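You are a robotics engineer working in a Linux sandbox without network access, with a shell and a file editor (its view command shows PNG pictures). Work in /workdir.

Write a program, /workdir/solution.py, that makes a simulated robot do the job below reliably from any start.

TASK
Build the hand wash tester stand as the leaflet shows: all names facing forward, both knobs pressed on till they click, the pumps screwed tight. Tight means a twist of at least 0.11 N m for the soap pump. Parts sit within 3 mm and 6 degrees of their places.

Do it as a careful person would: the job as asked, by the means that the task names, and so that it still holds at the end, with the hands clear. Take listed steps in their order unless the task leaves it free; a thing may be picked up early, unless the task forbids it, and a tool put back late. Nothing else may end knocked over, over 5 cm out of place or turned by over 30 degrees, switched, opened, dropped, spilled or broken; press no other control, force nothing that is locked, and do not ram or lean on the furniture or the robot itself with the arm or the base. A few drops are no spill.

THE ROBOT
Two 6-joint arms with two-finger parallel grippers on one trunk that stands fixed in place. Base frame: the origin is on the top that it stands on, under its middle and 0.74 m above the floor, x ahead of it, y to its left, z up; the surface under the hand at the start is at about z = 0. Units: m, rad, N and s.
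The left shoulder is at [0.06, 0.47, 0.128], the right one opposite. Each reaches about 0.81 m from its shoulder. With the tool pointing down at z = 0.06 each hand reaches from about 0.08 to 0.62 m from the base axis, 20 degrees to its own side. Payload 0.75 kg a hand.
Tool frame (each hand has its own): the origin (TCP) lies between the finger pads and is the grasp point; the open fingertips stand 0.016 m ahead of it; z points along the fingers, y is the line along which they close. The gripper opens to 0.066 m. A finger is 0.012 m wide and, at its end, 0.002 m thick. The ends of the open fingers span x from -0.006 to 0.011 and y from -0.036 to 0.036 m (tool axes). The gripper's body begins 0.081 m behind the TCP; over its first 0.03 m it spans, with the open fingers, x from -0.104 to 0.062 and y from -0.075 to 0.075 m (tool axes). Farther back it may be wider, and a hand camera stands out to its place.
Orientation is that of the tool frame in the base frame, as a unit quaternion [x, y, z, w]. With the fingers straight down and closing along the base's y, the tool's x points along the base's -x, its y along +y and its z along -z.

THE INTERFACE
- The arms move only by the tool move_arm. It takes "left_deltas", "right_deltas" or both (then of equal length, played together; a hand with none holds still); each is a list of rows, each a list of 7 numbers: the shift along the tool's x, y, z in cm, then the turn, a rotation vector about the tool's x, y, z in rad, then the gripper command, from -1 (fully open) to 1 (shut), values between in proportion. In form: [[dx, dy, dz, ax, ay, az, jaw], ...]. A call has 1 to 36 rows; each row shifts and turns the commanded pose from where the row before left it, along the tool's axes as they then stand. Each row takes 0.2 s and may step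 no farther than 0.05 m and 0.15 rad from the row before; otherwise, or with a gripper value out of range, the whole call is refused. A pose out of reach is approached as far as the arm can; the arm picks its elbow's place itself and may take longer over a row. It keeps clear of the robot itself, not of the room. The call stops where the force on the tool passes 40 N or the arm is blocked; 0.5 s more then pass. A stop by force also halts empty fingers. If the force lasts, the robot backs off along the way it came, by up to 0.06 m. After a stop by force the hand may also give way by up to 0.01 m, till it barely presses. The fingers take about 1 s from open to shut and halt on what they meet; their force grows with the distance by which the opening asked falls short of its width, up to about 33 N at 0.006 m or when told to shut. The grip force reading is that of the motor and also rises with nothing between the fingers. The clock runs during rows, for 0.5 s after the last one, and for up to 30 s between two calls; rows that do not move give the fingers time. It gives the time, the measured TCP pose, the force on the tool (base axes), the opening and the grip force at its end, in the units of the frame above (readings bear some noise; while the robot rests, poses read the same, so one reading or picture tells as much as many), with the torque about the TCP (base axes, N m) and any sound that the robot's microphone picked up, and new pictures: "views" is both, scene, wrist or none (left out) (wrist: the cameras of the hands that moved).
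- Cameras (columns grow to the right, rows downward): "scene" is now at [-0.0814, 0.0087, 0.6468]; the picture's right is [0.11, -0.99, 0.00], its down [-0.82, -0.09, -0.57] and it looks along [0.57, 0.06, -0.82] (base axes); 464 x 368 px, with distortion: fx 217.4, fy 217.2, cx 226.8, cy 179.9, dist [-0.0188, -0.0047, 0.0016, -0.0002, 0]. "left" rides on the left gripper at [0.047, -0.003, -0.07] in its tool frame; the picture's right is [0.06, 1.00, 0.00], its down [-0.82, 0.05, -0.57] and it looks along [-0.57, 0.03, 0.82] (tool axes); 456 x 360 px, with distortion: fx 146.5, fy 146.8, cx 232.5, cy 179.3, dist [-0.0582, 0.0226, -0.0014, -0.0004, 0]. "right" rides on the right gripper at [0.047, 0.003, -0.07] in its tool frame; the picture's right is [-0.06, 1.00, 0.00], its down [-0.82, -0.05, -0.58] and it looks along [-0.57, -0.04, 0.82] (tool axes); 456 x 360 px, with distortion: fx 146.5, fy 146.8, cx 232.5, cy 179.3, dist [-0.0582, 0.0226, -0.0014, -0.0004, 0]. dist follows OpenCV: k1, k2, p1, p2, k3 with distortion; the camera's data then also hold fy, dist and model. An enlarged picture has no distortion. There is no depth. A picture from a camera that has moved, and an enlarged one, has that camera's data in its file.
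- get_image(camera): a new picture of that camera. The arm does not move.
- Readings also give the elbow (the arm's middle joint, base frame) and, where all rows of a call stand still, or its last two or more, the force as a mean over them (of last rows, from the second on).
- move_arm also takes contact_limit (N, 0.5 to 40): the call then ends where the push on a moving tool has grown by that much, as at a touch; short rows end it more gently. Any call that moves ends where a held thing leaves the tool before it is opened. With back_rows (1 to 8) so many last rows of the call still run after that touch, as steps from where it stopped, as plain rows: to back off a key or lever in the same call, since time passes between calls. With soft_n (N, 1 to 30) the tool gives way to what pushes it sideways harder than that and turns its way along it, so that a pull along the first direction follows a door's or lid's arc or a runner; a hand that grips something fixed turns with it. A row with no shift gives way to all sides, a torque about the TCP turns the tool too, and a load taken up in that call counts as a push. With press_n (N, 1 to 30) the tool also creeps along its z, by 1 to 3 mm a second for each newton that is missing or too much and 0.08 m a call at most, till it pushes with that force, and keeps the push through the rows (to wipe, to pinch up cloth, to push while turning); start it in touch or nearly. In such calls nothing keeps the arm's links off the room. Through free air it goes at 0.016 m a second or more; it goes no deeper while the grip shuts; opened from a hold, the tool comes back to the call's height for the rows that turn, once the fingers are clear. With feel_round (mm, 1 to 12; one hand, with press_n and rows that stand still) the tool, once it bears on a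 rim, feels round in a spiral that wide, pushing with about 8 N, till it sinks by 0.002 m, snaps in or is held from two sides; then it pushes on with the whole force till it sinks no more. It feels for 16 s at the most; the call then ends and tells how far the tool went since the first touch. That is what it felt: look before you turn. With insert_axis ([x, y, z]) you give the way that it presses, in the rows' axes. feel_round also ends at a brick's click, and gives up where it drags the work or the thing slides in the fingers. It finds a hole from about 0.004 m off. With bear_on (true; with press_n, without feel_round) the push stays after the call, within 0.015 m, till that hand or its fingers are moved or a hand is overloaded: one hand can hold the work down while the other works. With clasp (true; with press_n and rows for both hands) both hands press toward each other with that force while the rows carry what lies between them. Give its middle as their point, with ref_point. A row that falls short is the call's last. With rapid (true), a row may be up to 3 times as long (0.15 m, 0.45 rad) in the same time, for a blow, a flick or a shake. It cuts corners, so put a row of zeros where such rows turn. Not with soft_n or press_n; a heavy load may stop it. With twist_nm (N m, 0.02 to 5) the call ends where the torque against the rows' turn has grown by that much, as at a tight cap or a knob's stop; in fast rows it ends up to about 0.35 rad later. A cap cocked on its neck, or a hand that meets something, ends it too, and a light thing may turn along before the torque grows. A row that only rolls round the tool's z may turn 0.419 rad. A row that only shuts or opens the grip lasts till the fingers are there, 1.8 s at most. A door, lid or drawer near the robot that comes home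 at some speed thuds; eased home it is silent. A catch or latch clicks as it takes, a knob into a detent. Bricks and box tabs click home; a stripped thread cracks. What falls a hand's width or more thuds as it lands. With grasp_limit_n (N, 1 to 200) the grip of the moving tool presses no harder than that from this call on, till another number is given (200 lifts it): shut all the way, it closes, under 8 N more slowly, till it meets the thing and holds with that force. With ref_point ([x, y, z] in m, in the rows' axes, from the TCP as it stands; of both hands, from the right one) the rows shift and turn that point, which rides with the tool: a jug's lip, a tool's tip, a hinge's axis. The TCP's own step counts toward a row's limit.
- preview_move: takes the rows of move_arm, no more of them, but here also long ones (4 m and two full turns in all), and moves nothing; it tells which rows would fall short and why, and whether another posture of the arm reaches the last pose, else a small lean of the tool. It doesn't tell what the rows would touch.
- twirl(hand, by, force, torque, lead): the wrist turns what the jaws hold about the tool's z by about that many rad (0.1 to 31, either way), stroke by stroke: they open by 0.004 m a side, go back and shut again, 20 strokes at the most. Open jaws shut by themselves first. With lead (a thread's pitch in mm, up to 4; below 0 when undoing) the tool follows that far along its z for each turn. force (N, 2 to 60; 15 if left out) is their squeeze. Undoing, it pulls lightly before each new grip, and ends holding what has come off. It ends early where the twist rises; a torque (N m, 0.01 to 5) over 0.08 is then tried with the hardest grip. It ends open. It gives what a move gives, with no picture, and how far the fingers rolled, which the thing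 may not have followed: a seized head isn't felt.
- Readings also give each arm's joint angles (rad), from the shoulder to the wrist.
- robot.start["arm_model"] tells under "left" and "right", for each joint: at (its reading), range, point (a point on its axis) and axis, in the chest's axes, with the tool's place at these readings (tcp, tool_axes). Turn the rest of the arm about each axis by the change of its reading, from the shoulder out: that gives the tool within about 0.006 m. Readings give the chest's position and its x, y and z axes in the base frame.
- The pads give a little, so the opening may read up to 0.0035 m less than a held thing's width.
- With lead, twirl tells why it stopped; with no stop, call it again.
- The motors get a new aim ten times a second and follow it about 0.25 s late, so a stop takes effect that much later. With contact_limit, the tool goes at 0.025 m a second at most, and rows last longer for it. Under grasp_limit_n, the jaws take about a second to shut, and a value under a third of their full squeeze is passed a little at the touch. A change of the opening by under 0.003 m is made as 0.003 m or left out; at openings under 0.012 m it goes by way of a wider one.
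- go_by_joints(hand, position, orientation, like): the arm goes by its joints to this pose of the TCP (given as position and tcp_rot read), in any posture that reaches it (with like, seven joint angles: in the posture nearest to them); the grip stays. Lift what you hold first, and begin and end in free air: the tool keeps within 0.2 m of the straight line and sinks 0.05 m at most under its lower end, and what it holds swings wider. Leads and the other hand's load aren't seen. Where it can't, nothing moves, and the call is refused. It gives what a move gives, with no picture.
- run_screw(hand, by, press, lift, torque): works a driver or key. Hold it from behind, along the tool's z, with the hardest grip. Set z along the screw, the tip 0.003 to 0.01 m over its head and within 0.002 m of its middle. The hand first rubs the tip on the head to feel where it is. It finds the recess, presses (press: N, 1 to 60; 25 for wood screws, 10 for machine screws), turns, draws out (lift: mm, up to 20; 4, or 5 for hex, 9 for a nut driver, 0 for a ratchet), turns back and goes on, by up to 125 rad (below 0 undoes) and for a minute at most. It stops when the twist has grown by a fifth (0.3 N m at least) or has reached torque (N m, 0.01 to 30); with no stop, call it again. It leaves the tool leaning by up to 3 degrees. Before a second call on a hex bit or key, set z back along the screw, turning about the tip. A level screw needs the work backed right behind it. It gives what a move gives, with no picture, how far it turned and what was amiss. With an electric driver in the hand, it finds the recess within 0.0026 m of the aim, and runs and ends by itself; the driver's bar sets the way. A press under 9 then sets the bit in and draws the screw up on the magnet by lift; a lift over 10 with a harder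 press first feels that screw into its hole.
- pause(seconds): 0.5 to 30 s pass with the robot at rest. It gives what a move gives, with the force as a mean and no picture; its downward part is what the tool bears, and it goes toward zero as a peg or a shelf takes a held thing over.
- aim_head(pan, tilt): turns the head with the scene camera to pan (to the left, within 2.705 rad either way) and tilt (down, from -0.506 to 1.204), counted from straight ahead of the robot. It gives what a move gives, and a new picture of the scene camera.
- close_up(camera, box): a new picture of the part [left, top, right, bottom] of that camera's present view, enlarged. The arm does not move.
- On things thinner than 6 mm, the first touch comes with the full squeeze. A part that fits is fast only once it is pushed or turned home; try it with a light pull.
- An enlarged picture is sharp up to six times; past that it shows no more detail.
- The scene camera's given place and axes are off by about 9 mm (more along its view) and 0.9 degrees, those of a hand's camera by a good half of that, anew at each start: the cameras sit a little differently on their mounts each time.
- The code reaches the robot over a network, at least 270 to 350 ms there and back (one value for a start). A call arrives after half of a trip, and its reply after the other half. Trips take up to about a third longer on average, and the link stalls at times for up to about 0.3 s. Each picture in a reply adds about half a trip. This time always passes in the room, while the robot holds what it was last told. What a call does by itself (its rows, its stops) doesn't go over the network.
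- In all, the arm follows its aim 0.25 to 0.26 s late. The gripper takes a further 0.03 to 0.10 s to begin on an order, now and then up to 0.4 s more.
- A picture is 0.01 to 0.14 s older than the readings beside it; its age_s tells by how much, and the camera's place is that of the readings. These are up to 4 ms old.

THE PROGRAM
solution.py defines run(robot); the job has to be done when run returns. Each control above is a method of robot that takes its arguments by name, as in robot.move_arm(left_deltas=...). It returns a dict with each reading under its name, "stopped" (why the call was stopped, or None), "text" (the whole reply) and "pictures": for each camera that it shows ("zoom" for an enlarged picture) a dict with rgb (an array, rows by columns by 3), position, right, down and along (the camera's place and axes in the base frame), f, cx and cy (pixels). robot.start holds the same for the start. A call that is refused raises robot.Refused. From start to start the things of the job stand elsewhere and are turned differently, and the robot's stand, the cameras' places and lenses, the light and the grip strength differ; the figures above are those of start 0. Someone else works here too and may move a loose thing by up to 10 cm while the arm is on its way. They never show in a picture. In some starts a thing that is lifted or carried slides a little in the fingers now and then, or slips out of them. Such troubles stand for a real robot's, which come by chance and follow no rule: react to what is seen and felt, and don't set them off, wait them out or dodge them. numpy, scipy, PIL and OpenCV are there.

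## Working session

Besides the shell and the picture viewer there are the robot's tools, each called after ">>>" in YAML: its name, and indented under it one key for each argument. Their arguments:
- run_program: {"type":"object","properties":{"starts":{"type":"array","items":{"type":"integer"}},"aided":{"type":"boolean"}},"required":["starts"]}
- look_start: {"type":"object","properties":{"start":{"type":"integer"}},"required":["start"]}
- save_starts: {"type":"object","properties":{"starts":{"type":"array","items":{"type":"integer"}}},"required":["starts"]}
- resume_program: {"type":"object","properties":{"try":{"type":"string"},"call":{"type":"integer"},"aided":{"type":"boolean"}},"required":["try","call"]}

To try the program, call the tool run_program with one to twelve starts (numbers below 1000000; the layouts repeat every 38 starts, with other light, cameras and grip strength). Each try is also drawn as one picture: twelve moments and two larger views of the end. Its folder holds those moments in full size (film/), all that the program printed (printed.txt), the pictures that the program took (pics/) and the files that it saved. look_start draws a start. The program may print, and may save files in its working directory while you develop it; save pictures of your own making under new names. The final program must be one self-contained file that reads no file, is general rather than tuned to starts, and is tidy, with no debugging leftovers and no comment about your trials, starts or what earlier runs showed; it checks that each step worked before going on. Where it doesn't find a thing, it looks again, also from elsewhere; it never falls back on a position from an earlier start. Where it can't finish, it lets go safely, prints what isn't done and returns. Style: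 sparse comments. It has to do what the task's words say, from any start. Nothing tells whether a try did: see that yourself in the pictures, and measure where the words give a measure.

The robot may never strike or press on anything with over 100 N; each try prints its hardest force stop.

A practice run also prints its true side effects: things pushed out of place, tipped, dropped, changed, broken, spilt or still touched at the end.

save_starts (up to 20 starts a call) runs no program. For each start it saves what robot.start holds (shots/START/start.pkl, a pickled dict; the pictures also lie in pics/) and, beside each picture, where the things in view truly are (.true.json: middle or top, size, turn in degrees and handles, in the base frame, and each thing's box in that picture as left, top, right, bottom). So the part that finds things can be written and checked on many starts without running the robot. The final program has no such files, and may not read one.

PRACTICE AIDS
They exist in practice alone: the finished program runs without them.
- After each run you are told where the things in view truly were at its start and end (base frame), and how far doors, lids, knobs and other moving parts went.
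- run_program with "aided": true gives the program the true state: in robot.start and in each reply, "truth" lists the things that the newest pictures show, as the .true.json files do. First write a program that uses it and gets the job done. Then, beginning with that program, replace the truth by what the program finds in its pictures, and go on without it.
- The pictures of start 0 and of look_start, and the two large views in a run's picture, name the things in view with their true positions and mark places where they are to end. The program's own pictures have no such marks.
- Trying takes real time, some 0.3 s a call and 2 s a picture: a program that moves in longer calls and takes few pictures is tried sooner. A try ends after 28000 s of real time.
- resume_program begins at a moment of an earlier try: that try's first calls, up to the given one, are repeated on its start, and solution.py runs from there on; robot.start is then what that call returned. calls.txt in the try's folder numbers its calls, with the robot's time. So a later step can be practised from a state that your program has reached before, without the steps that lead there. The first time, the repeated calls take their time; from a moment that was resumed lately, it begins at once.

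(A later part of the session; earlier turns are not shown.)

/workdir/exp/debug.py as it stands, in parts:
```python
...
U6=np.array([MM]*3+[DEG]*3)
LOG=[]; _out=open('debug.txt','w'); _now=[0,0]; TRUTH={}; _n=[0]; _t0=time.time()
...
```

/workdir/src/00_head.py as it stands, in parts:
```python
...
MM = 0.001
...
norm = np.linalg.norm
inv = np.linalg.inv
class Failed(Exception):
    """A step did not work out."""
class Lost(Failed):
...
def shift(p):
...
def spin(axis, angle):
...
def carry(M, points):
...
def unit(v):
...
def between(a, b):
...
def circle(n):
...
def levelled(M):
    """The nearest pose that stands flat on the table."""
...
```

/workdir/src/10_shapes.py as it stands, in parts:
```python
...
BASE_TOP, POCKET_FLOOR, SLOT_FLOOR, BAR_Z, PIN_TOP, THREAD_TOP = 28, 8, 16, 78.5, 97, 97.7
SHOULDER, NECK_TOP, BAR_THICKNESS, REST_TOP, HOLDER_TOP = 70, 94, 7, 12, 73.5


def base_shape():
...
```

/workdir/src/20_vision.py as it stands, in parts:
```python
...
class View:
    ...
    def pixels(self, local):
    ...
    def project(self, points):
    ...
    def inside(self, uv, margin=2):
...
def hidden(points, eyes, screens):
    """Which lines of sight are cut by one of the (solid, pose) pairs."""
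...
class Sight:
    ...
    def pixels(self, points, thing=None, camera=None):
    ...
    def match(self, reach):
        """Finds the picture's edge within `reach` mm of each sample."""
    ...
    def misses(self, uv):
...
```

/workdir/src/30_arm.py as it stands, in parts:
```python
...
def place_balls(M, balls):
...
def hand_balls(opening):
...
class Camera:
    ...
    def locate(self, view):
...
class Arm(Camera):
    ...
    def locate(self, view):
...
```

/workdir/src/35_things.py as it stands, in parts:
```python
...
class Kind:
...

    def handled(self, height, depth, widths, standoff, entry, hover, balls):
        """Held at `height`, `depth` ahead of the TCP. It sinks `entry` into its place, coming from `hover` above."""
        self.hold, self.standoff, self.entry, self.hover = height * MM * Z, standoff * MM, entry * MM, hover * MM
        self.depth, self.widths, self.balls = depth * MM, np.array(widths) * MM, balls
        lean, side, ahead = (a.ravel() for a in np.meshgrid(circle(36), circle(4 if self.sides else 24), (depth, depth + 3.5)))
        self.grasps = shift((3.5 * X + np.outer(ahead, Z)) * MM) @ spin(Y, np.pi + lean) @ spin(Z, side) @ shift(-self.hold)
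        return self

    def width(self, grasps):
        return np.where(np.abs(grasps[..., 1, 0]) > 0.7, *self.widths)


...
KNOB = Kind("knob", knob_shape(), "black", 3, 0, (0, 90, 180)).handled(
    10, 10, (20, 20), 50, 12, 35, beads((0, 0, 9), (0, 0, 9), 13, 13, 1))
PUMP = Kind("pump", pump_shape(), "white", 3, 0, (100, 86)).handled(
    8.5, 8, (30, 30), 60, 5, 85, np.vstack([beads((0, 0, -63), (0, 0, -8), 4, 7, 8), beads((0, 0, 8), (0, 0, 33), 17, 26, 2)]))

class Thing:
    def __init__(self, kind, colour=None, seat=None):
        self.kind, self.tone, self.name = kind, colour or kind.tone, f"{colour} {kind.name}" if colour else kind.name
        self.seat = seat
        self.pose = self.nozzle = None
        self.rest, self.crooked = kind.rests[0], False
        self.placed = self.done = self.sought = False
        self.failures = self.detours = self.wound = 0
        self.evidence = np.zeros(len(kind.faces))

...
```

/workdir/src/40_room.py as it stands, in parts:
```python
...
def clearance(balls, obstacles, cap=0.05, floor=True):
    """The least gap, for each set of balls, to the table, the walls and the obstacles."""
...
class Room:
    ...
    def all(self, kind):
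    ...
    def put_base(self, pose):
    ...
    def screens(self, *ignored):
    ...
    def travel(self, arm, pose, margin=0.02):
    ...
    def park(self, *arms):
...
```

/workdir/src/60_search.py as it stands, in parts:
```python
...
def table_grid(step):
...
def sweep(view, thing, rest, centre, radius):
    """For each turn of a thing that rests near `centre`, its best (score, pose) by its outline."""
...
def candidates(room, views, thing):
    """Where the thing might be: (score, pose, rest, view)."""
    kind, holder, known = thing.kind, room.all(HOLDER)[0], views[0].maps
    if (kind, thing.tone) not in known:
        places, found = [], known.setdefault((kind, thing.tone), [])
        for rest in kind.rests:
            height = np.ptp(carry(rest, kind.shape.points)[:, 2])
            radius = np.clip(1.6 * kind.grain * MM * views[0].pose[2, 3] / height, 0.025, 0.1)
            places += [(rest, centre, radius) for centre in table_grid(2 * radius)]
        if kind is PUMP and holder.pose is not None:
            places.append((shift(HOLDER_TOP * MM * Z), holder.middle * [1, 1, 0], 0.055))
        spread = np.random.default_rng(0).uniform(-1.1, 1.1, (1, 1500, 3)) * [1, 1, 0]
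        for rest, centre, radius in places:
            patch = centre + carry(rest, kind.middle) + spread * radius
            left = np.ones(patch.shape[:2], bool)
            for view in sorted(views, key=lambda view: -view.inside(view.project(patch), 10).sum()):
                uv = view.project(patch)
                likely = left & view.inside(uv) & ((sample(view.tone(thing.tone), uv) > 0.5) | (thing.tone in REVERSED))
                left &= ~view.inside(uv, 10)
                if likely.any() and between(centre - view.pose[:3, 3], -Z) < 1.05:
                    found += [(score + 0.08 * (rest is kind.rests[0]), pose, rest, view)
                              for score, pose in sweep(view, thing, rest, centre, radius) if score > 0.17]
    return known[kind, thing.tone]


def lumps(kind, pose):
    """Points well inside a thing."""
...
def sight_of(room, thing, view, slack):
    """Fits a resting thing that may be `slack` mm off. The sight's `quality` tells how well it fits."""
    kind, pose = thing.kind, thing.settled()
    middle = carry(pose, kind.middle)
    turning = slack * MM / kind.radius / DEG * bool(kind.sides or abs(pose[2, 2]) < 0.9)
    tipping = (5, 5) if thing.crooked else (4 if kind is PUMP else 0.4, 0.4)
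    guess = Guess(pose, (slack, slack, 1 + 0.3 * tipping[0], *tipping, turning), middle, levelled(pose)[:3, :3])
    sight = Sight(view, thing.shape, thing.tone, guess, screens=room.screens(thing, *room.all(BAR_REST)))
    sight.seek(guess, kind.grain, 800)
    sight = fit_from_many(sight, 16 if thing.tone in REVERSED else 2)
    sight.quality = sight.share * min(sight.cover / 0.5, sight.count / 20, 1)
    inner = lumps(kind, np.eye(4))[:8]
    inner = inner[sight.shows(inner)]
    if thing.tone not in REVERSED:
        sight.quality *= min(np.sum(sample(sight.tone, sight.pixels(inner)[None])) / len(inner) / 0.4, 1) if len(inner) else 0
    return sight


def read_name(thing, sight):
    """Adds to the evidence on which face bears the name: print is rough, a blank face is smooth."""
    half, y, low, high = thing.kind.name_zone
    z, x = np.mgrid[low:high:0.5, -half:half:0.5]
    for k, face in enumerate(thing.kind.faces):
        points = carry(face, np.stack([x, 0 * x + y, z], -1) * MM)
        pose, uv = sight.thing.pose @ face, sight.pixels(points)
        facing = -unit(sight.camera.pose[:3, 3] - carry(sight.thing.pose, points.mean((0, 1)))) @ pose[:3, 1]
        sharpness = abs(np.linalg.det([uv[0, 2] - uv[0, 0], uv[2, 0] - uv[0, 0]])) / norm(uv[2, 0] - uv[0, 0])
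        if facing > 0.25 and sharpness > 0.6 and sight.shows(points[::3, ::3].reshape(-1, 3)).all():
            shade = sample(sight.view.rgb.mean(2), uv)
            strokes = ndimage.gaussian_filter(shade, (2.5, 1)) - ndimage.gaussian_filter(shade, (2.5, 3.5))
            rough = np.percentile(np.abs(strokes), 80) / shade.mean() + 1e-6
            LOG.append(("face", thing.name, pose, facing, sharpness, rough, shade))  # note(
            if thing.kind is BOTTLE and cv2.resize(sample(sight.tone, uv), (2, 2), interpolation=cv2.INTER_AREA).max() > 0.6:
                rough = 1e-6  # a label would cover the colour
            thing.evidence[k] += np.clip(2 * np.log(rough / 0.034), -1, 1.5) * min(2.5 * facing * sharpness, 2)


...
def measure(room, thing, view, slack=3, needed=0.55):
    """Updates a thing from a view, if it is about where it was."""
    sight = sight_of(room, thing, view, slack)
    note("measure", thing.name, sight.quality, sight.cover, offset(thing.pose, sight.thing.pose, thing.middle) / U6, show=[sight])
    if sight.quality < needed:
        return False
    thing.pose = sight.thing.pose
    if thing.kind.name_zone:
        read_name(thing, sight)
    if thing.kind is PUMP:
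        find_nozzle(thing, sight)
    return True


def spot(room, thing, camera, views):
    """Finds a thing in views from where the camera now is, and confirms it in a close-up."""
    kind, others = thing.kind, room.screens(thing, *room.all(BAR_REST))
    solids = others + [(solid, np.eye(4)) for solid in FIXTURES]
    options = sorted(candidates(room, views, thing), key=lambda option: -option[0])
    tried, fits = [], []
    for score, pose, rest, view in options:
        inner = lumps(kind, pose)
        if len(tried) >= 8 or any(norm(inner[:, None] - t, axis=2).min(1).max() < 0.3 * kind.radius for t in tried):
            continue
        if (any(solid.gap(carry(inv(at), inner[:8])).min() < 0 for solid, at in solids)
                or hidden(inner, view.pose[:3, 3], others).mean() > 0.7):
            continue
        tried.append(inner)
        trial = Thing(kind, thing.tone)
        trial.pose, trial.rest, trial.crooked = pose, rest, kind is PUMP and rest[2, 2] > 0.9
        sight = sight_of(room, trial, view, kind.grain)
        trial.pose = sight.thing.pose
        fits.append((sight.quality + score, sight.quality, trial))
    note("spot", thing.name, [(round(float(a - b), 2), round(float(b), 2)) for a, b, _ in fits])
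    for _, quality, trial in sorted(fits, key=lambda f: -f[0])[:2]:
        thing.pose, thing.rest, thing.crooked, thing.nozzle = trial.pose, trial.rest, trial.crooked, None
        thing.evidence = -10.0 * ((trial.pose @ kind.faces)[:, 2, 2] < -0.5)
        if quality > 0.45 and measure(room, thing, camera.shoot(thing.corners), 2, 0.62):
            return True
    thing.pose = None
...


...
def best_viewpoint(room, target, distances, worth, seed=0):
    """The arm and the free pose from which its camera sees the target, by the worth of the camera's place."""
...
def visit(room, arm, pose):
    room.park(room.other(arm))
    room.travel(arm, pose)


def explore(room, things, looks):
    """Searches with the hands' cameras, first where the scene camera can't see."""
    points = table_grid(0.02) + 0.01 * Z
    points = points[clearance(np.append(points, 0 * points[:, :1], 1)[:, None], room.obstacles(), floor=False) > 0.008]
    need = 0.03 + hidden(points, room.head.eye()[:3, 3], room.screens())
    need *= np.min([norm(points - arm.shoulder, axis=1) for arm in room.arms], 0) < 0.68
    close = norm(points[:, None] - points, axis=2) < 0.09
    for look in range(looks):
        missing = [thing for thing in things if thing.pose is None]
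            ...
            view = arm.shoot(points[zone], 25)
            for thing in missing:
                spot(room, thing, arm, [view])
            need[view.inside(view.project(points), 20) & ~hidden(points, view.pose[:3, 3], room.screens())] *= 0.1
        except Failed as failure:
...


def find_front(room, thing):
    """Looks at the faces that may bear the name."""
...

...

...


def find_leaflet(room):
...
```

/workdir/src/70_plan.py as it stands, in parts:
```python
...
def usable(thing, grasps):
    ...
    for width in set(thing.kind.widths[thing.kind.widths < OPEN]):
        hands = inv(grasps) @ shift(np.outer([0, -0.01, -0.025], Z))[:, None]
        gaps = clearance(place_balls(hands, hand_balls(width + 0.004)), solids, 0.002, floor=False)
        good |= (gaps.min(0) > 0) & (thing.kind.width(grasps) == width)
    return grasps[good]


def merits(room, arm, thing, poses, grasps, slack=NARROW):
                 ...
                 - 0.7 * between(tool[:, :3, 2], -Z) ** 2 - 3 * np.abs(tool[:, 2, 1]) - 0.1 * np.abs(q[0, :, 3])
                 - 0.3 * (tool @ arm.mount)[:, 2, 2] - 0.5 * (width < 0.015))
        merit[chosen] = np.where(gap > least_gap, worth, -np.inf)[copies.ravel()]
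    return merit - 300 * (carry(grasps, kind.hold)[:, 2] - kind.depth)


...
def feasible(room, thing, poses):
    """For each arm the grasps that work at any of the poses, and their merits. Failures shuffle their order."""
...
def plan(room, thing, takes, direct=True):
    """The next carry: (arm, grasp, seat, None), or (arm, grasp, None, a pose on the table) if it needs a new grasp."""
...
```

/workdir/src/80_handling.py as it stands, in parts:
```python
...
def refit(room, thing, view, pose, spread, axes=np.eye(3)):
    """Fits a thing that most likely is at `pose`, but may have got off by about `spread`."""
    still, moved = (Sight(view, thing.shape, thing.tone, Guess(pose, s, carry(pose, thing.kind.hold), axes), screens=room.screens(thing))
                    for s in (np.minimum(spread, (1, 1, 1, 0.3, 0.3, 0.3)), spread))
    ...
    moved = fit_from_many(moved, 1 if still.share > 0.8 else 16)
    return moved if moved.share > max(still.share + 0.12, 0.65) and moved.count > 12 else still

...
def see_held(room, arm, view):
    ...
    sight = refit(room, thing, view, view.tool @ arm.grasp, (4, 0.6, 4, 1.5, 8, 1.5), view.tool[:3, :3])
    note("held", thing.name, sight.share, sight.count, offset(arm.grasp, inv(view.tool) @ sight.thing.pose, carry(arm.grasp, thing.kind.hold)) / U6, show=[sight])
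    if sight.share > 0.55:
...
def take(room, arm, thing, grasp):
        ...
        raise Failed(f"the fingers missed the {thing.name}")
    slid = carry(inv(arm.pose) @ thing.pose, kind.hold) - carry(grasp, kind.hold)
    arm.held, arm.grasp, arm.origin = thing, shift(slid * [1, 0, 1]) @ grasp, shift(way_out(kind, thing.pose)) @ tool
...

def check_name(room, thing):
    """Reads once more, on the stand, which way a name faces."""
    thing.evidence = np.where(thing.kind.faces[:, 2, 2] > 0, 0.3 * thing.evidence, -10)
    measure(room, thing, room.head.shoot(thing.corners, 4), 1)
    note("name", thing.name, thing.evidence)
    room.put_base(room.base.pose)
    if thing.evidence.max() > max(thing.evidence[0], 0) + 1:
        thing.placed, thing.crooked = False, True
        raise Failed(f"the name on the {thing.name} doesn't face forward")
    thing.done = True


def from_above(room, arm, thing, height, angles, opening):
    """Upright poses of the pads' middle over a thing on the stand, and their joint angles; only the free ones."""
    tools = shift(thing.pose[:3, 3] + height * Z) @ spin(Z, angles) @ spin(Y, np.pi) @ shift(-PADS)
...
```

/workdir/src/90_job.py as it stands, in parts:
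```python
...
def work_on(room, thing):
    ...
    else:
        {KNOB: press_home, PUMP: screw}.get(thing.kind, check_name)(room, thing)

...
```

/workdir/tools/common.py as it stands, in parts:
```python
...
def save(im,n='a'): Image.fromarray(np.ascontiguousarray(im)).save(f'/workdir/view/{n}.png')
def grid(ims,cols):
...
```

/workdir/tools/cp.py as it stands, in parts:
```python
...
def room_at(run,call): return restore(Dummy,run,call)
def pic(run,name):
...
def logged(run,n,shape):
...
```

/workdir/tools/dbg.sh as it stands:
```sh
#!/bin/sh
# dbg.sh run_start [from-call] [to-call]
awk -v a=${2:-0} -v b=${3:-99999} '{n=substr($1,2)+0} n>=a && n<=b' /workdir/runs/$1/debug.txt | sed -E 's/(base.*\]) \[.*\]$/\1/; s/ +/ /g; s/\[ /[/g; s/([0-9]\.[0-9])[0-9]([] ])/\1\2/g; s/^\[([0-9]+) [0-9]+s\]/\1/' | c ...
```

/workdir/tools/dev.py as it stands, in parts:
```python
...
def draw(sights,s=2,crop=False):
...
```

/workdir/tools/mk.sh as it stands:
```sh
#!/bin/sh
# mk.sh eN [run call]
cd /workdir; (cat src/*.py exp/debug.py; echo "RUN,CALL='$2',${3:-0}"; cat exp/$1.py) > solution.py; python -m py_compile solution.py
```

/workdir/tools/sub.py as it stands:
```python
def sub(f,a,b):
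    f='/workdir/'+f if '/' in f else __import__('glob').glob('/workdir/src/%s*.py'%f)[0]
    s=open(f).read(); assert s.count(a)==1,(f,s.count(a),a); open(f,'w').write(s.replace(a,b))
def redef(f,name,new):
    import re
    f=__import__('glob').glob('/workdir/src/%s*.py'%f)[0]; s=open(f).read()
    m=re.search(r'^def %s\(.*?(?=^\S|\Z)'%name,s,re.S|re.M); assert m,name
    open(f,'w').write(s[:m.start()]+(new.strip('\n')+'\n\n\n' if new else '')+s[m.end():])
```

```bash
cd /workdir; grep -n "FAILED" runs/023_start9/debug.txt; n=$(grep -m1 "FAILED knob" runs/023_start9/debug.txt | sed -E 's/^\[([0-9]+).*/\1/'); tools/dbg.sh 023_start9 $((n-14)) $((n+75))
```

```text
268:[321 808s] FAILED knob the knob has slid in the fingers
274:[332 834s] FAILED knob the knob has slid in the fingers
294:[363 904s] FAILED knob the knob has slid in the fingers
302:[377 940s] FAILED knob the knob has slid in the fingers
309#141 base 0.874 542 [0.4 -2.2 1.8 0.2 0.2 0.5]
309 CHECKPOINT 309
309 take knob right [0.2 -0.0 0.0] [0. 0.1 -0.9]
311#142 measure knob 1.0 1.0 [-0.1 0.0 -0.1 0.0 0.0 -0. ]
313 at grasp [2.2 -0.4 0.6 0.3 -0.1 -0.3]
314 gripped knob 18.7 30.7
316#143 held knob 1.0 29 [-0.5 0.1 0.2 -0. -0.0 -0. ]
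316 insert -0.136 [0.1 0.0 -0.9]
319#144 held knob 0.9 27 [0.0 0.0 0.0 0. 0. 0. ]
319#145 base 0.815 101 [-0.0 0.3 -0.3 -0.0 -0.1 0.1]
321#146 held knob 0.931 27 [-2.1 0.0 2.0 0.1 -12.4 0.0]
321#147 base 0.849 107 [-0.8 0.4 -0.9 0.0 0.2 0.2]
321 FAILED knob the knob has slid in the fingers
330#148 base 0.849 521 [0.8 2.1 0.0 -0.0 -0.1 -0.3]
330 CHECKPOINT 330
330 insert -0.136 [0.0 0.3 -0.9]
332#149 held knob 0.903 28 [2.0 -0.0 -2.1 -0.0 9.0 -0.0]
332#150 base 0.884 398 [-0.2 0.8 -1.0 0.0 0.1 -0.0]
332 FAILED knob the knob has slid in the fingers
340#151 base 0.836 590 [0.3 -0.7 -0.1 -0. -0.1 0.0]
340 CHECKPOINT 340
340 detour 0.064 14
340 stage [0.1 -0.1 0. ]
342#152 held knob 0.933 28 [0.2 0.0 -0.0 -0. 0.0 -0. ]
348#153 measure knob 1.0 1.0 [-1.0 -1.8 -0.7 -0.0 -0.1 0. ]
350#154 base 0.842 581 [-0.0 -0.1 0.6 -0.0 0.0 -0.0]
351#155 measure knob 1.0 1.0 [-0.3 -0.2 0.5 0.0 0.0 -0. ]
351 CHECKPOINT 351
351 take knob right [0.1 -0.1 0.0] [-0.0 0.1 -0.9]
353#156 measure knob 1.0 1.0 [0.3 0.2 -0.5 -0.0 0. -0. ]
355 at grasp [-1.1 -0.6 -0.9 -0.1 0.3 -0.0]
356 gripped knob 18.5 31.2
358#157 held knob 0.966 28 [-0.1 0.1 0.3 -0. -0.0 -0. ]
358 insert -0.136 [0.1 0.0 -0.9]
361#158 held knob 0.793 23 [0.0 -0.0 0.0 -0. 0. -0. ]
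361#159 base 0.8 102 [-1.0 0.9 -1.5 0.0 0.1 0.3]
363#160 held knob 0.862 25 [-2.2 -0.0 2.2 0.1 -11.2 0.0]
363#161 base 0.922 119 [-0. 0.2 -0.3 0.0 0.0 0.1 ]
363 FAILED knob the knob has slid in the fingers
372#162 base 0.852 524 [1.1 2.7 -0.7 -0.0 -0.3 -0.4]
372 CHECKPOINT 372
372 insert -0.136 [0.3 0.1 -0.9]
375#163 held knob 0.828 24 [0. -0.0 0.2 0. -0.0 0. ]
375#164 base 0.773 92 [0.0 0.8 -0.9 -0.1 0.1 0.3]
377#165 held knob 0.897 26 [2.2 0.1 -2.3 -0.1 8.7 -0.0]
377#166 base 0.737 84 [-0.1 -0.3 -0.2 0.0 -0.0 -0.0]
377 FAILED knob the knob has slid in the fingers
386#167 base 0.881 553 [0.1 1.4 1.1 0.1 0.0 -0.2]
386 CHECKPOINT 386
386 detour 0.725 12
386 stage [0.1 -0.0 0. ]
388#168 held knob 0.933 28 [0.1 0.1 -0.1 -0. 0.0 -0. ]
394#169 measure knob 1.0 1.0 [1.1 -1.1 -0.6 -0.0 0. 0. ]
396#170 base 0.904 545 [0.0 -0.1 0.0 -0.0 0.0 0.0]
```

```bash
cd /workdir; cat > /tmp/k.py <<'E'
exec(open('/workdir/tools/cp.py').read())
ims=[]
for n in (143,144,146,149,158,160,163,165):
    s=logged('023_start9',n,KNOB.shape); s.match(.8); 
    miss=np.abs(s.misses(s.pixels(s.points))); s.good=(miss<np.maximum(1,.6*s.scale))&(s.weight>.1)
    im=draw([s],4); c=(s.uv.mean(0)*4).astype(int); ims.append(im[c[1]-150:c[1]+150,c[0]-170:c[0]+170])
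save(grid(ims,4))
E
python /tmp/k.py
```

```text
(no output)
```

View /workdir/view/a.png

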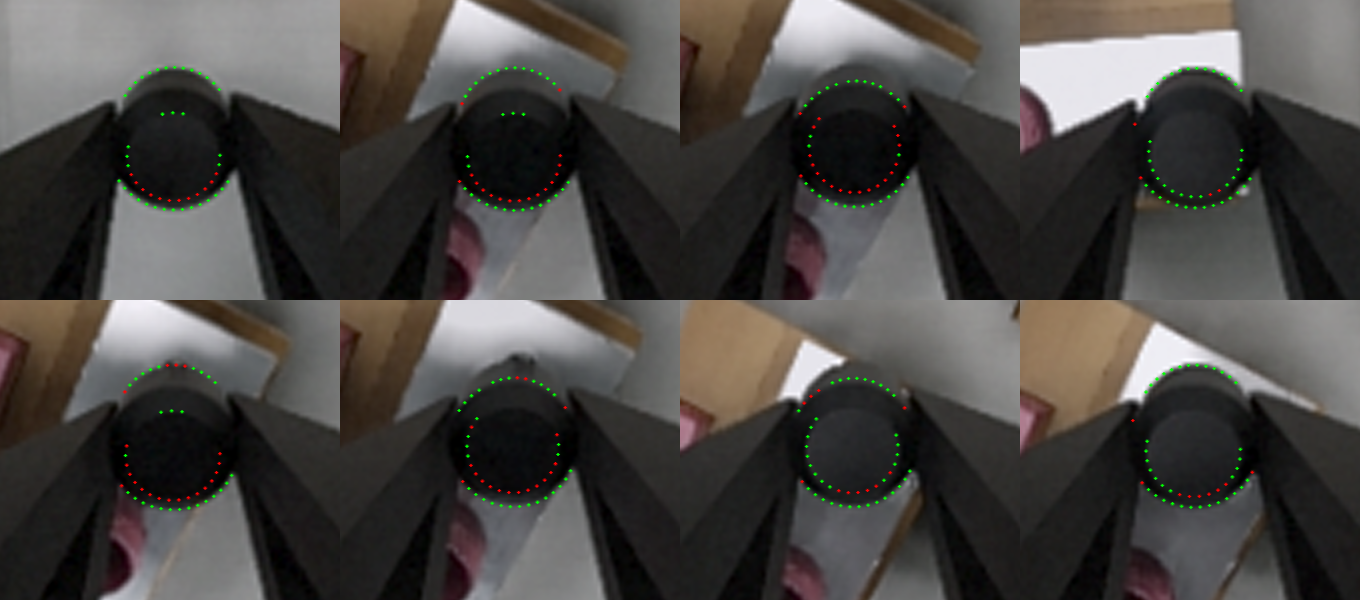

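```bash
cd /workdir
python - <<'E'
exec(open('/workdir/tools/sub.py').read())
sub('80','''    return moved if moved.share > max(still.share + 0.12, 0.65) and moved.count > 12 else still''',
'''    margin = 0.45 if thing.kind is KNOB else 0.12
    return moved if moved.share > max(still.share + margin, 0.65) and moved.count > 12 else still''')
# several holds
sub('35','''    def handled(self, height, depth, widths, standoff, entry, hover, balls):
        """Held at `height`, `depth` ahead of the TCP. It sinks `entry` into its place, coming from `hover` above."""
        self.hold, self.standoff, self.entry, self.hover = height * MM * Z, standoff * MM, entry * MM, hover * MM
''','''    def handled(self, heights, depth, widths, standoff, entry, hover, balls):
        """Held at one of the heights, `depth` ahead of the TCP. It sinks `entry` into its place, from `hover` above."""
        self.holds, self.standoff, self.entry, self.hover = np.outer(heights, Z) * MM, standoff * MM, entry * MM, hover * MM
''')
sub('35','''        self.grasps = shift((3.5 * X + np.outer(ahead, Z)) * MM) @ spin(Y, np.pi + lean) @ spin(Z, side) @ shift(-self.hold)
        return self

    def width(self, grasps):
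        return np.where(np.abs(grasps[..., 1, 0]) > 0.7, *self.widths)
''','''        centred = shift((3.5 * X + np.outer(ahead, Z)) * MM) @ spin(Y, np.pi + lean) @ spin(Z, side)
        self.grasps = np.concatenate([centred @ shift(-hold) for hold in self.holds])
        return self

    def hold(self, grasps):
        """The point of the thing that lies between the pads."""
        return self.holds[norm(carry(grasps, self.holds) - self.depth * Z, axis=-1).argmin(-1)]

    def width(self, grasps):
        return np.where(np.abs(grasps[..., 1, 0]) > 0.7 if self.sides else self.hold(grasps)[..., 2] > 0, *self.widths)
''')
sub('35','8.5, 8, (30, 30), 60','(8.5, -32, -54), 8, (30, 4), 60')
sub('70','''- 0.5 * (width < 0.015))''','''- 0.5 * (width < 0.015) - 2.5 * (width < 0.005))''')
sub('70','''    return merit - 300 * (carry(grasps, kind.hold)[:, 2] - kind.depth)''','''    return merit - 300 * ((grasps @ shift(kind.hold(grasps)))[:, 2, 3] - kind.depth)''')
sub('70','''        hands = inv(grasps) @ shift(np.outer([0, -0.01, -0.025], Z))[:, None]
        gaps = clearance(place_balls(hands, hand_balls(width + 0.004)), solids, 0.002, floor=False)
        good |= (gaps.min(0) > 0) & (thing.kind.width(grasps) == width)
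''','''        chosen = thing.kind.width(grasps) == width
        hands = inv(grasps[chosen]) @ shift(np.outer([0, -0.01, -0.025], Z))[:, None]
        good[chosen] = clearance(place_balls(hands, hand_balls(width + 0.004)), solids, 0.002, floor=False).min(0) > 0
''')
sub('80','carry(pose, thing.kind.hold), axes)','carry(pose, thing.kind.holds[0]), axes)')
sub('80','carry(arm.grasp, thing.kind.hold)) / U6','carry(arm.grasp, thing.kind.holds[0])) / U6')
sub('80','slid = carry(inv(arm.pose) @ thing.pose, kind.hold) - carry(grasp, kind.hold)','slid = carry(inv(arm.pose) @ thing.pose - grasp, kind.hold(grasp))')
sub('35','3, 0, (100, 86)).handled','3, 0, (100, 86), spin(Z, circle(4))).handled')
sub('60','tipping = (5, 5) if thing.crooked else (4 if kind is PUMP else 0.4, 0.4)','tipping = 5 if thing.crooked else 4 if kind is PUMP else 0.4')
sub('60','(slack, slack, 1 + 0.3 * tipping[0], *tipping, turning), middle, levelled(pose)[:3, :3])','(slack, slack, 1 + 0.3 * tipping, tipping, tipping, turning), middle)')
E
cat > /tmp/p2.py <<'E'
exec(open('/workdir/tools/cp.py').read())
room=room_at('023_start7',617)
t=[t for t in room.all(PUMP) if not t.placed][0]; t.failures=0; t.evidence=np.zeros(4)
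t0=time.time()
takes=feasible(room,t,t.pose[None]); print([(len(g),m.max(initial=-99)) for g,m in takes.values()],time.time()-t0)
arm,g,seat_,pose=plan(room,t,takes); print(arm.name,PUMP.hold(g),t.pose@inv(g),pose,time.time()-t0)
E
python /tmp/p2.py
```

```text
[(0, np.float64(-99.0)), (59, np.float64(-3.0371041375881545))] 0.567162036895752
right [-0.   -0.   -0.05] [[ 0.89  0.37  0.28  0.27]
 [ 0.35 -0.93  0.11 -0.2 ]
 [ 0.3   0.   -0.95  0.03]
 [ 0.    0.    0.    1.  ]] [[ 0.5   0.15  0.85  0.12]
 [ 0.87 -0.09 -0.49 -0.19]
 [ 0.    0.98 -0.17  0.02]
 [ 0.    0.    0.    1.  ]] 5.601263761520386
```

```bash
cd /workdir; python - <<'E'
exec(open('/workdir/tools/sub.py').read())
sub('60','''            places += [(rest, centre, radius) for centre in table_grid(2 * radius)]
        if kind is PUMP and holder.pose is not None:
            places.append((shift(HOLDER_TOP * MM * Z), holder.middle * [1, 1, 0], 0.055))
''','''            places += [(rest, centre, radius, 0.08 * (rest is kind.rests[0])) for centre in table_grid(2 * radius)]
        if kind is PUMP and holder.pose is not None:
            places += [(shift(HOLDER_TOP * MM * Z), hole, 0.005, 0.3) for hole in carry(levelled(holder.pose), HOLDER_HOLES)]
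''')
sub('60','for rest, centre, radius in places:','for rest, centre, radius, bonus in places:')
sub('60','''                    found += [(score + 0.08 * (rest is kind.rests[0]), pose, rest, view)
                              for score, pose in sweep(view, thing, rest, centre, radius) if score > 0.17]''','''                    found += [(score + bonus, pose, rest, view)
                              for score, pose in sweep(view, thing, rest, centre, radius) if score + bonus / 3 > 0.19]''')
sub('10','''HOLDER_TOP = 70, 94, 7, 12, 73.5
''','''HOLDER_TOP = 70, 94, 7, 12, 73.5
HOLDER_HOLES = np.array([(x, y, 0) for x in (-33, 33) for y in (-33, 33)]) * MM
''')
E
tools/dbg.sh 023_start0 60 104 | head -60; ls runs/023_start0/pics | grep zoom.png | head -12

```

```text
60#16 measure green bottle 0.902 1.0 [0.1 -0.0 -0.0 0. 0.0 0.3]
60 spot purple bottle [(0.79, 0.86), (0.46, 0.21), (0.44, 0.22), (0.43, 0.2), (0.42, 0.21), (0.41, 0.14), (0.38, 0.02), (0.36, 0.21)]
61#17 measure purple bottle 0.875 1.0 [-0.0 -0.2 -0.1 -0.1 0.0 0.1]
61 spot pink tile [(0.88, 1.0), (0.49, 1.0), (0.4, 1.0), (0.4, 0.32), (0.38, 0.21), (0.36, 0.19), (0.35, 0.41), (0.35, 0.28)]
62#18 measure pink tile 1.0 1.0 [0.2 -0.1 -0.0 0.0 0.0 -0.1]
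62 spot yellow tile [(0.85, 0.91), (0.48, 0.91), (0.44, 0.31), (0.41, 0.56), (0.37, 0.19), (0.36, 0.18), (0.35, 0.19), (0.34, 0.29)]
63#19 measure yellow tile 0.959 1.0 [0.1 0.0 -0.0 0.1 0.0 0.1]
63 spot green tile [(0.89, 0.67), (0.45, 0.24), (0.4, 0.11), (0.38, 0.04), (0.36, 0.02), (0.35, 0.12), (0.34, 0.06), (0.34, 0.08)]
64#20 measure green tile 0.938 1.0 [0.1 -0.0 0.0 0. -0.0 -0.0]
64 spot purple tile [(0.85, 1.0), (0.47, 1.0), (0.44, 1.0), (0.43, 0.39), (0.38, 0.21), (0.38, 0.37), (0.37, 0.19), (0.37, 0.41)]
65#21 measure purple tile 1.0 1.0 [0.2 -0.0 -0.1 0.0 0.0 -0.4]
65 spot knob [(0.91, 1.0), (0.91, 1.0), (0.83, 1.0), (0.83, 1.0), (0.83, 1.0), (0.82, 1.0), (0.82, 0.97), (0.82, 1.0)]
66#22 measure knob 1.0 1.0 [0.1 0.0 -0.0 0.0 0.0 0. ]
66 spot knob [(0.91, 1.0), (0.83, 1.0), (0.83, 1.0), (0.82, 1.0), (0.81, 1.0), (0.79, 0.99), (0.77, 0.66), (0.76, 0.64)]
67#23 measure knob 1.0 1.0 [0.1 -0.1 -0.0 0. 0.0 0. ]
67 spot pump [(0.7, 0.9), (0.58, 0.78), (0.55, 0.81), (0.51, 0.7), (0.51, 0.73), (0.45, 0.42), (0.45, 0.38), (0.44, 0.28)]
68#24 measure pump 0.858 1.0 [0.2 0.2 -0.1 0.4 0.0 0.0]
68 spot pump [(0.58, 0.78), (0.51, 0.7), (0.51, 0.73), (0.45, 0.42), (0.45, 0.38), (0.44, 0.28), (0.43, 0.41), (0.43, 0.37)]
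69#25 measure pump 0.623 1.0 [0.3 0.3 0.5 0.1 -1.8 0.4]
69 spot pump [(0.51, 0.73), (0.45, 0.42), (0.45, 0.38), (0.44, 0.28), (0.43, 0.41), (0.43, 0.37), (0.42, 0.57), (0.42, 0.52)]
70#26 measure pump 0.752 1.0 [-0.0 0.3 0.3 -0.0 -0.1 -0.1]
70 spot pump [(0.45, 0.42), (0.45, 0.38), (0.44, 0.28), (0.43, 0.41), (0.43, 0.37), (0.42, 0.57), (0.42, 0.52), (0.42, 0.61)]
71#27 measure pump 0.535 0.803 [0.1 -0.1 0.0 0.0 0.3 1.1]
72#28 measure pump 0.569 0.8 [0.0 0.1 0.2 0.0 -0.0 -0.1]
74 spot pump [(0.38, 0.33), (0.36, 0.42), (0.34, 0.39), (0.32, 0.37), (0.32, 0.41), (0.31, 0.18), (0.31, 0.18), (0.3, 0.3)]
77 spot pump [(0.42, 0.3), (0.4, 0.34), (0.36, 0.31), (0.36, 0.35), (0.33, 0.34), (0.33, 0.26), (0.32, 0.33), (0.31, 0.29)]
79 spot pump [(0.43, 0.47), (0.39, 0.3), (0.38, 0.29), (0.38, 0.41), (0.37, 0.46), (0.36, 0.39), (0.33, 0.46), (0.33, 0.37)]
80#29 measure pump 0.443 0.751 [-0.3 0.7 -0.8 1.3 -0.1 -0.1]
81#30 measure pump 0.4 0.808 [0.5 -0.7 0.0 1.1 0.3 -0.6]
84 spot pump [(0.37, 0.33), (0.35, 0.34), (0.35, 0.28), (0.35, 0.35), (0.33, 0.3), (0.33, 0.29), (0.32, 0.15), (0.32, 0.23)]
84 CHECKPOINT 84
84 take purple bottle left [0.1 0.3 0.0] [-0.7 -0.0 -0.6]
87#31 measure purple bottle 0.921 1.0 [-2.1 -1.3 0.5 -0.3 0.0 0. ]
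89 at grasp [0.7 -0.1 -0.8 0.4 0.1 -0.0]
90 gripped purple bottle 40.9 32.3
92#32 held purple bottle 0.848 95 [-0.1 -0.1 0.4 -0.0 -0.0 0.0]
92 insert 0.0 [-0.5 -0.5 -0.6]
94#33 held purple bottle 0.866 97 [-0.1 0.0 0.0 -0.0 0.0 0.0]
94#34 base 0.849 157 [0.1 0.2 -0.2 -0.2 -0.0 0.4]
96#35 held purple bottle 0.857 96 [0.1 0.0 -0.0 -0.0 0.0 -0.0]
96#36 base 0.892 174 [0.2 -0.2 -0.4 -0.1 0.2 -0.1]
97 before [-0.3 0.5 16.6 -0.2 -0.1 -0.0]
98 >> move_arm {'press_n': 10, 'feel_round': 6} the left: [-0.0026, -0.0004, -0.0023]
99 felt [-4.5 -1.7 -2.0 -1.6 0.0 0.1] 40.9
103#37 base 0.878 330 [-1.5 1.7 -0.3 -0.0 0.1 0.2 ]
103#38 seated purple bottle 0.855 0.818 [-0.1 -0.3 0.1 -0.0 -0.0 -0.0]
009_zoom.png
011_zoom.png
066_zoom.png
067_zoom.png
068_zoom.png
069_zoom.png
070_zoom.png
071_zoom.png
072_zoom.png
073_zoom.png
075_zoom.png
076_zoom.png
```

```bash
cd /workdir; python - <<'E'
exec(open('/workdir/tools/sub.py').read())
sub('60','''    thing.pose = sight.thing.pose
    if thing.kind.name_zone:''','''    thing.pose, thing.quality = sight.thing.pose, sight.quality
    if thing.kind.name_zone:''')
sub('35','self.failures = self.detours = self.wound = 0','self.failures = self.detours = self.wound = self.quality = 0')
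sub('60','camera.shoot(thing.corners), 2, 0.62):','camera.shoot(thing.corners), 2):')
redef('60','survey','''
def spot_all(room, things, camera, views):
    """What is found but fits poorly has to stand a second look, from elsewhere."""
    for thing in [thing for thing in things if spot(room, thing, camera, views)]:
        if thing.quality < 0.7:
            def worth(eyes):
                clear = np.mean([~hidden(p, eyes, room.screens(thing)) for p in lumps(thing.kind, thing.pose)[::3]], 0)
                return clear + np.minimum(between(eyes - thing.middle, views[0].pose[:3, 3] - thing.middle), 0.5)

            with suppress(Failed):
                look_closely(room, thing, worth)


def survey(room, things):
    """Looks for things all over the table with the scene camera."""
    room.park()
    xs, ys = ((0.02, 0.3), (0.28, 0.68)), ((-0.48, -0.14), (-0.17, 0.17), (0.14, 0.52))
    views = [room.head.shoot(np.array(list(itertools.product(x, y, (0, 0.05)))), 0) for x in xs for y in ys]
    spot_all(room, things, room.head, views)
''')
sub('60','''    room.travel(arm, pose)


def explore''','''    room.travel(arm, pose)


def look_closely(room, thing, worth, seed=0):
    arm, pose = best_viewpoint(room, thing.middle, (0.17, 0.4), lambda eyes: worth(eyes) - norm(eyes - thing.middle, axis=1), seed)
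    visit(room, arm, pose)
    if not measure(room, thing, arm.shoot(thing.corners), 4):
        raise Lost(thing)


def explore''')
sub('60','''            for thing in missing:
                spot(room, thing, arm, [view])
''','''            spot_all(room, missing, arm, [view])
''')
redef('60','find_front','''
def read_faces(room, thing):
    """Looks at the faces that may bear the name."""
    for look in range(3):
        if thing.front_known:
            break
        faces = (thing.pose @ thing.kind.faces)[thing.evidence > thing.evidence.max() - 1]
        half, y, low, _ = np.array(thing.kind.name_zone) * MM

        def worth(eyes):
            clear = [~np.any([hidden(carry(face, [1.3 * x, y, low]), eyes, room.screens(thing)) for x in (-half, half)], 0)
                     * np.clip(-4 * unit(eyes - carry(face, [0, y, low])) @ face[:3, 1] - 1.2, 0, 1) for face in faces]
            return np.minimum(np.sum(clear, 0), len(faces) - 1)

        look_closely(room, thing, worth, look)


def find_front(room, thing):
    read_faces(room, thing)
    if thing.kind.name_zone and thing.front_known:
        face = thing.kind.faces[np.argmax(thing.evidence)]
        thing.pose, thing.rest, thing.evidence = thing.pose @ face, thing.rest @ face, 1.5 * (np.arange(len(thing.evidence)) == 0)
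''')
redef('80','check_name','''
def check_name(room, thing):
    """Reads once more, on the stand, which way a name faces."""
    thing.evidence = np.where(thing.kind.faces[:, 2, 2] > 0, 0.3 * thing.evidence, -10)
    measure(room, thing, room.head.shoot(thing.corners, 4), 1)
    note("name", thing.name, thing.evidence)
    if thing.evidence.argmax():
        read_faces(room, thing)
    room.put_base(room.base.pose)
    if thing.evidence.max() > thing.evidence[0] + 1:
        thing.placed, thing.crooked = False, True
        raise Failed(f"the name on the {thing.name} doesn't face forward")
    thing.done = True
''')
sub('60','''            LOG.append(("face", thing.name, pose, facing, sharpness, rough, shade))  # note(
''','')
sub('60','''                rough = 1e-6  # a label would cover the colour
''','''                rough = 1e-6  # a label would cover the colour
            note("  face", k, facing, sharpness, rough)
''')
E
cat > /tmp/s.py <<'E'
exec(open('/workdir/tools/cp.py').read())
import re
def first_cp(run): return sorted(int(re.findall(r'cp_(\d+)',f)[0]) for f in glob.glob('/workdir/runs/%s/cp_*'%run))[0]
ims=[]
for st in (0,1,2,7,9,14):
    run='023_start%d'%st; room=room_at(run,first_cp(run))
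    zs=sorted(os.path.basename(f)[:-4] for f in glob.glob('/workdir/runs/%s/pics/*_zoom.png'%run))
    zs=[z for z in zs if int(z[:3])>30][:6]; vs=[room.head.locate(pic(run,z)) for z in zs]
    sc=sorted(os.path.basename(f)[:-4] for f in glob.glob('/workdir/runs/%s/pics/*_scene.png'%run))[4]
    def shoot(points=None,margin=0):
        if points is None: return room.head.locate(pic(run,sc))
        return max(vs,key=lambda v:v.inside(v.project(points)).sum())
    room.head.shoot=shoot
    note=lambda *a,show=None: print('  ',*a) if a[0] in('leaflet','measure') or st==0 else None
    find_leaflet(room)
    extra=Thing(PUMP); room.things.append(extra)
    for t in room.all(PUMP): t.pose=None
    for t in room.all(PUMP): spot(room,t,room.head,vs)
    print(st,[None if t.pose is None else (t.pose[:3,3]*1000).round().tolist() for t in room.all(PUMP)])
E
python /tmp/s.py
```

```text
   leaflet 0.9285714285714286 [528.6   16.09   0.  ]
   spot pump [(0.7, 0.77), (0.7, 0.9), (0.58, 0.79), (0.55, 0.81), (0.51, 0.65), (0.51, 0.72), (0.45, 0.41), (0.45, 0.3)]
   measure pump 0.8827160493827161 1.0 [ 0.07 -0.15  0.22 -0.81  0.91 -0.76]
   spot pump [(0.7, 0.77), (0.58, 0.79), (0.51, 0.65), (0.51, 0.72), (0.45, 0.41), (0.45, 0.3), (0.44, 0.3), (0.43, 0.22)]
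   measure pump 0.7611940298507462 0.5812807881773399 [ 0.01  0.07  0.03  0.13 -0.02 -0.  ]
   spot pump [(0.58, 0.79), (0.51, 0.65), (0.51, 0.72), (0.45, 0.41), (0.45, 0.3), (0.44, 0.3), (0.43, 0.22), (0.43, 0.39)]
   measure pump 0.7901234567901234 1.0 [-0.   -0.04 -0.04 -0.57 -0.1  -0.22]
   spot pump [(0.51, 0.72), (0.45, 0.41), (0.45, 0.3), (0.44, 0.3), (0.43, 0.22), (0.43, 0.39), (0.42, 0.51), (0.41, 0.37)]
   measure pump 0.7248322147651006 1.0 [-0.14  0.13  0.29 -0.04  0.04  0.01]
   spot pump [(0.45, 0.41), (0.45, 0.3), (0.44, 0.3), (0.43, 0.22), (0.43, 0.39), (0.42, 0.51), (0.41, 0.37), (0.41, 0.32)]
   measure pump 0.59 0.5627705627705628 [-0.91  1.58 -1.32 -0.71  2.76  2.38]
0 [[314.0, -202.0, 18.0], [352.0, -300.0, 74.0], [563.0, -317.0, 17.0], [209.0, -254.0, 18.0], [356.0, -201.0, 17.0]]
   leaflet 0.9175824175824175 [526.75  33.76   0.  ]
   measure pump 0.8484848484848485 1.0 [-0.01 -0.    0.03 -0.12  0.37 -0.13]
   measure pump 0.8545454545454545 1.0 [ 0.16  0.05  0.14 -0.17 -0.47 -0.12]
   measure pump 0.7352941176470589 0.7336448598130841 [-0.12  0.15  0.16 -0.14  0.34 -0.02]
   measure pump 0.782608695652174 1.0 [-0.23  0.26  0.47  0.21 -0.61  0.23]
   measure pump 0.43243243243243246 0.6037735849056604 [ 0.25 -0.08 -0.25  0.53  0.43 -0.68]
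1 [[130.0, -30.0, 18.0], [304.0, -287.0, 18.0], [507.0, -354.0, 18.0], [226.0, -301.0, 18.0], None]
   leaflet 0.9340659340659341 [527.11  -8.08   0.  ]
   measure pump 0.91875 1.0 [-0.06  0.09  0.18 -0.12 -0.42  0.16]
   measure pump 0.874251497005988 1.0 [0.   0.   0.01 0.22 0.02 0.09]
   measure pump 0.8170731707317073 1.0 [-0.05  0.01  0.13 -0.01 -0.01  0.  ]
   measure pump 0.6 0.6105769230769231 [-0.03 -0.24 -0.52  0.23  0.21 -0.37]
   measure pump 0.45517241379310347 1.0 [ 0.18 -0.22 -0.18  0.38 -0.27 -0.11]
2 [[144.0, -277.0, 18.0], [259.0, -251.0, 18.0], [145.0, -99.0, 18.0], [588.0, -238.0, 18.0], None]
   leaflet 0.9230769230769231 [498.2  67.2   0. ]
   measure pump 0.8113207547169812 1.0 [-0.12 -0.01  0.3   0.57 -0.1   0.38]
   measure pump 0.759493670886076 1.0 [-0.14  0.16  0.23  0.02  0.05 -0.05]
   measure pump 0.7643312101910829 1.0 [-0.2   0.18  0.29  0.26  0.74 -0.39]
   measure pump 0.7278481012658228 1.0 [-0.23  0.02  0.55 -1.03 -0.31  0.03]
7 [[138.0, -266.0, 18.0], [292.0, -424.0, 18.0], [478.0, -367.0, 18.0], [323.0, -183.0, 19.0], None]
   leaflet 0.9340659340659341 [523.09 -19.63   0.  ]
   measure pump 0.8121212121212121 1.0 [ 0.02 -0.01 -0.05 -0.16 -0.66  0.38]
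   measure pump 0.7987804878048781 1.0 [-0.19  0.18  0.46  0.03  0.88  0.15]
   measure pump 0.7815126050420168 0.8632075471698113 [-0.21  0.08  0.16  0.06 -0.04  0.  ]
   measure pump 0.7560975609756098 0.7731958762886598 [ 0.03 -0.12 -0.06 -0.47 -0.29 -0.19]
   measure pump 0.5543478260869565 0.7142857142857143 [-0.68  0.01  0.14  0.02  0.3  -0.18]
9 [[159.0, -272.0, 18.0], [203.0, -139.0, 18.0], [525.0, -301.0, 18.0], [473.0, -191.0, 18.0], [433.0, -198.0, 17.0]]
   leaflet 0.8736263736263736 [522.29  71.96   0.  ]
   measure pump 0.8263473053892215 1.0 [-0.24  0.05 -0.14 -0.17 -0.19  0.5 ]
   measure pump 0.8484848484848485 1.0 [-0.11  0.13  0.25 -0.18 -0.72  0.39]
   measure pump 0.8313253012048193 1.0 [-0.21  0.09  0.39 -0.77  0.27 -0.2 ]
   measure pump 0.5273972602739726 1.0 [ 0.05  0.84 -0.2   0.33 -0.22  0.25]
   measure pump 0.5273972602739726 1.0 [ 0.05  0.84 -0.2   0.33 -0.22  0.25]
14 [[196.0, 80.0, 18.0], [234.0, -340.0, 18.0], [224.0, -142.0, 18.0], None, None]
```

```bash
cd /workdir; nproc; tools/mk.sh full; (python tools/plan_test.py 6 7 11 > /tmp/pt1.txt 2>&1 &) 
```

```text
2
```

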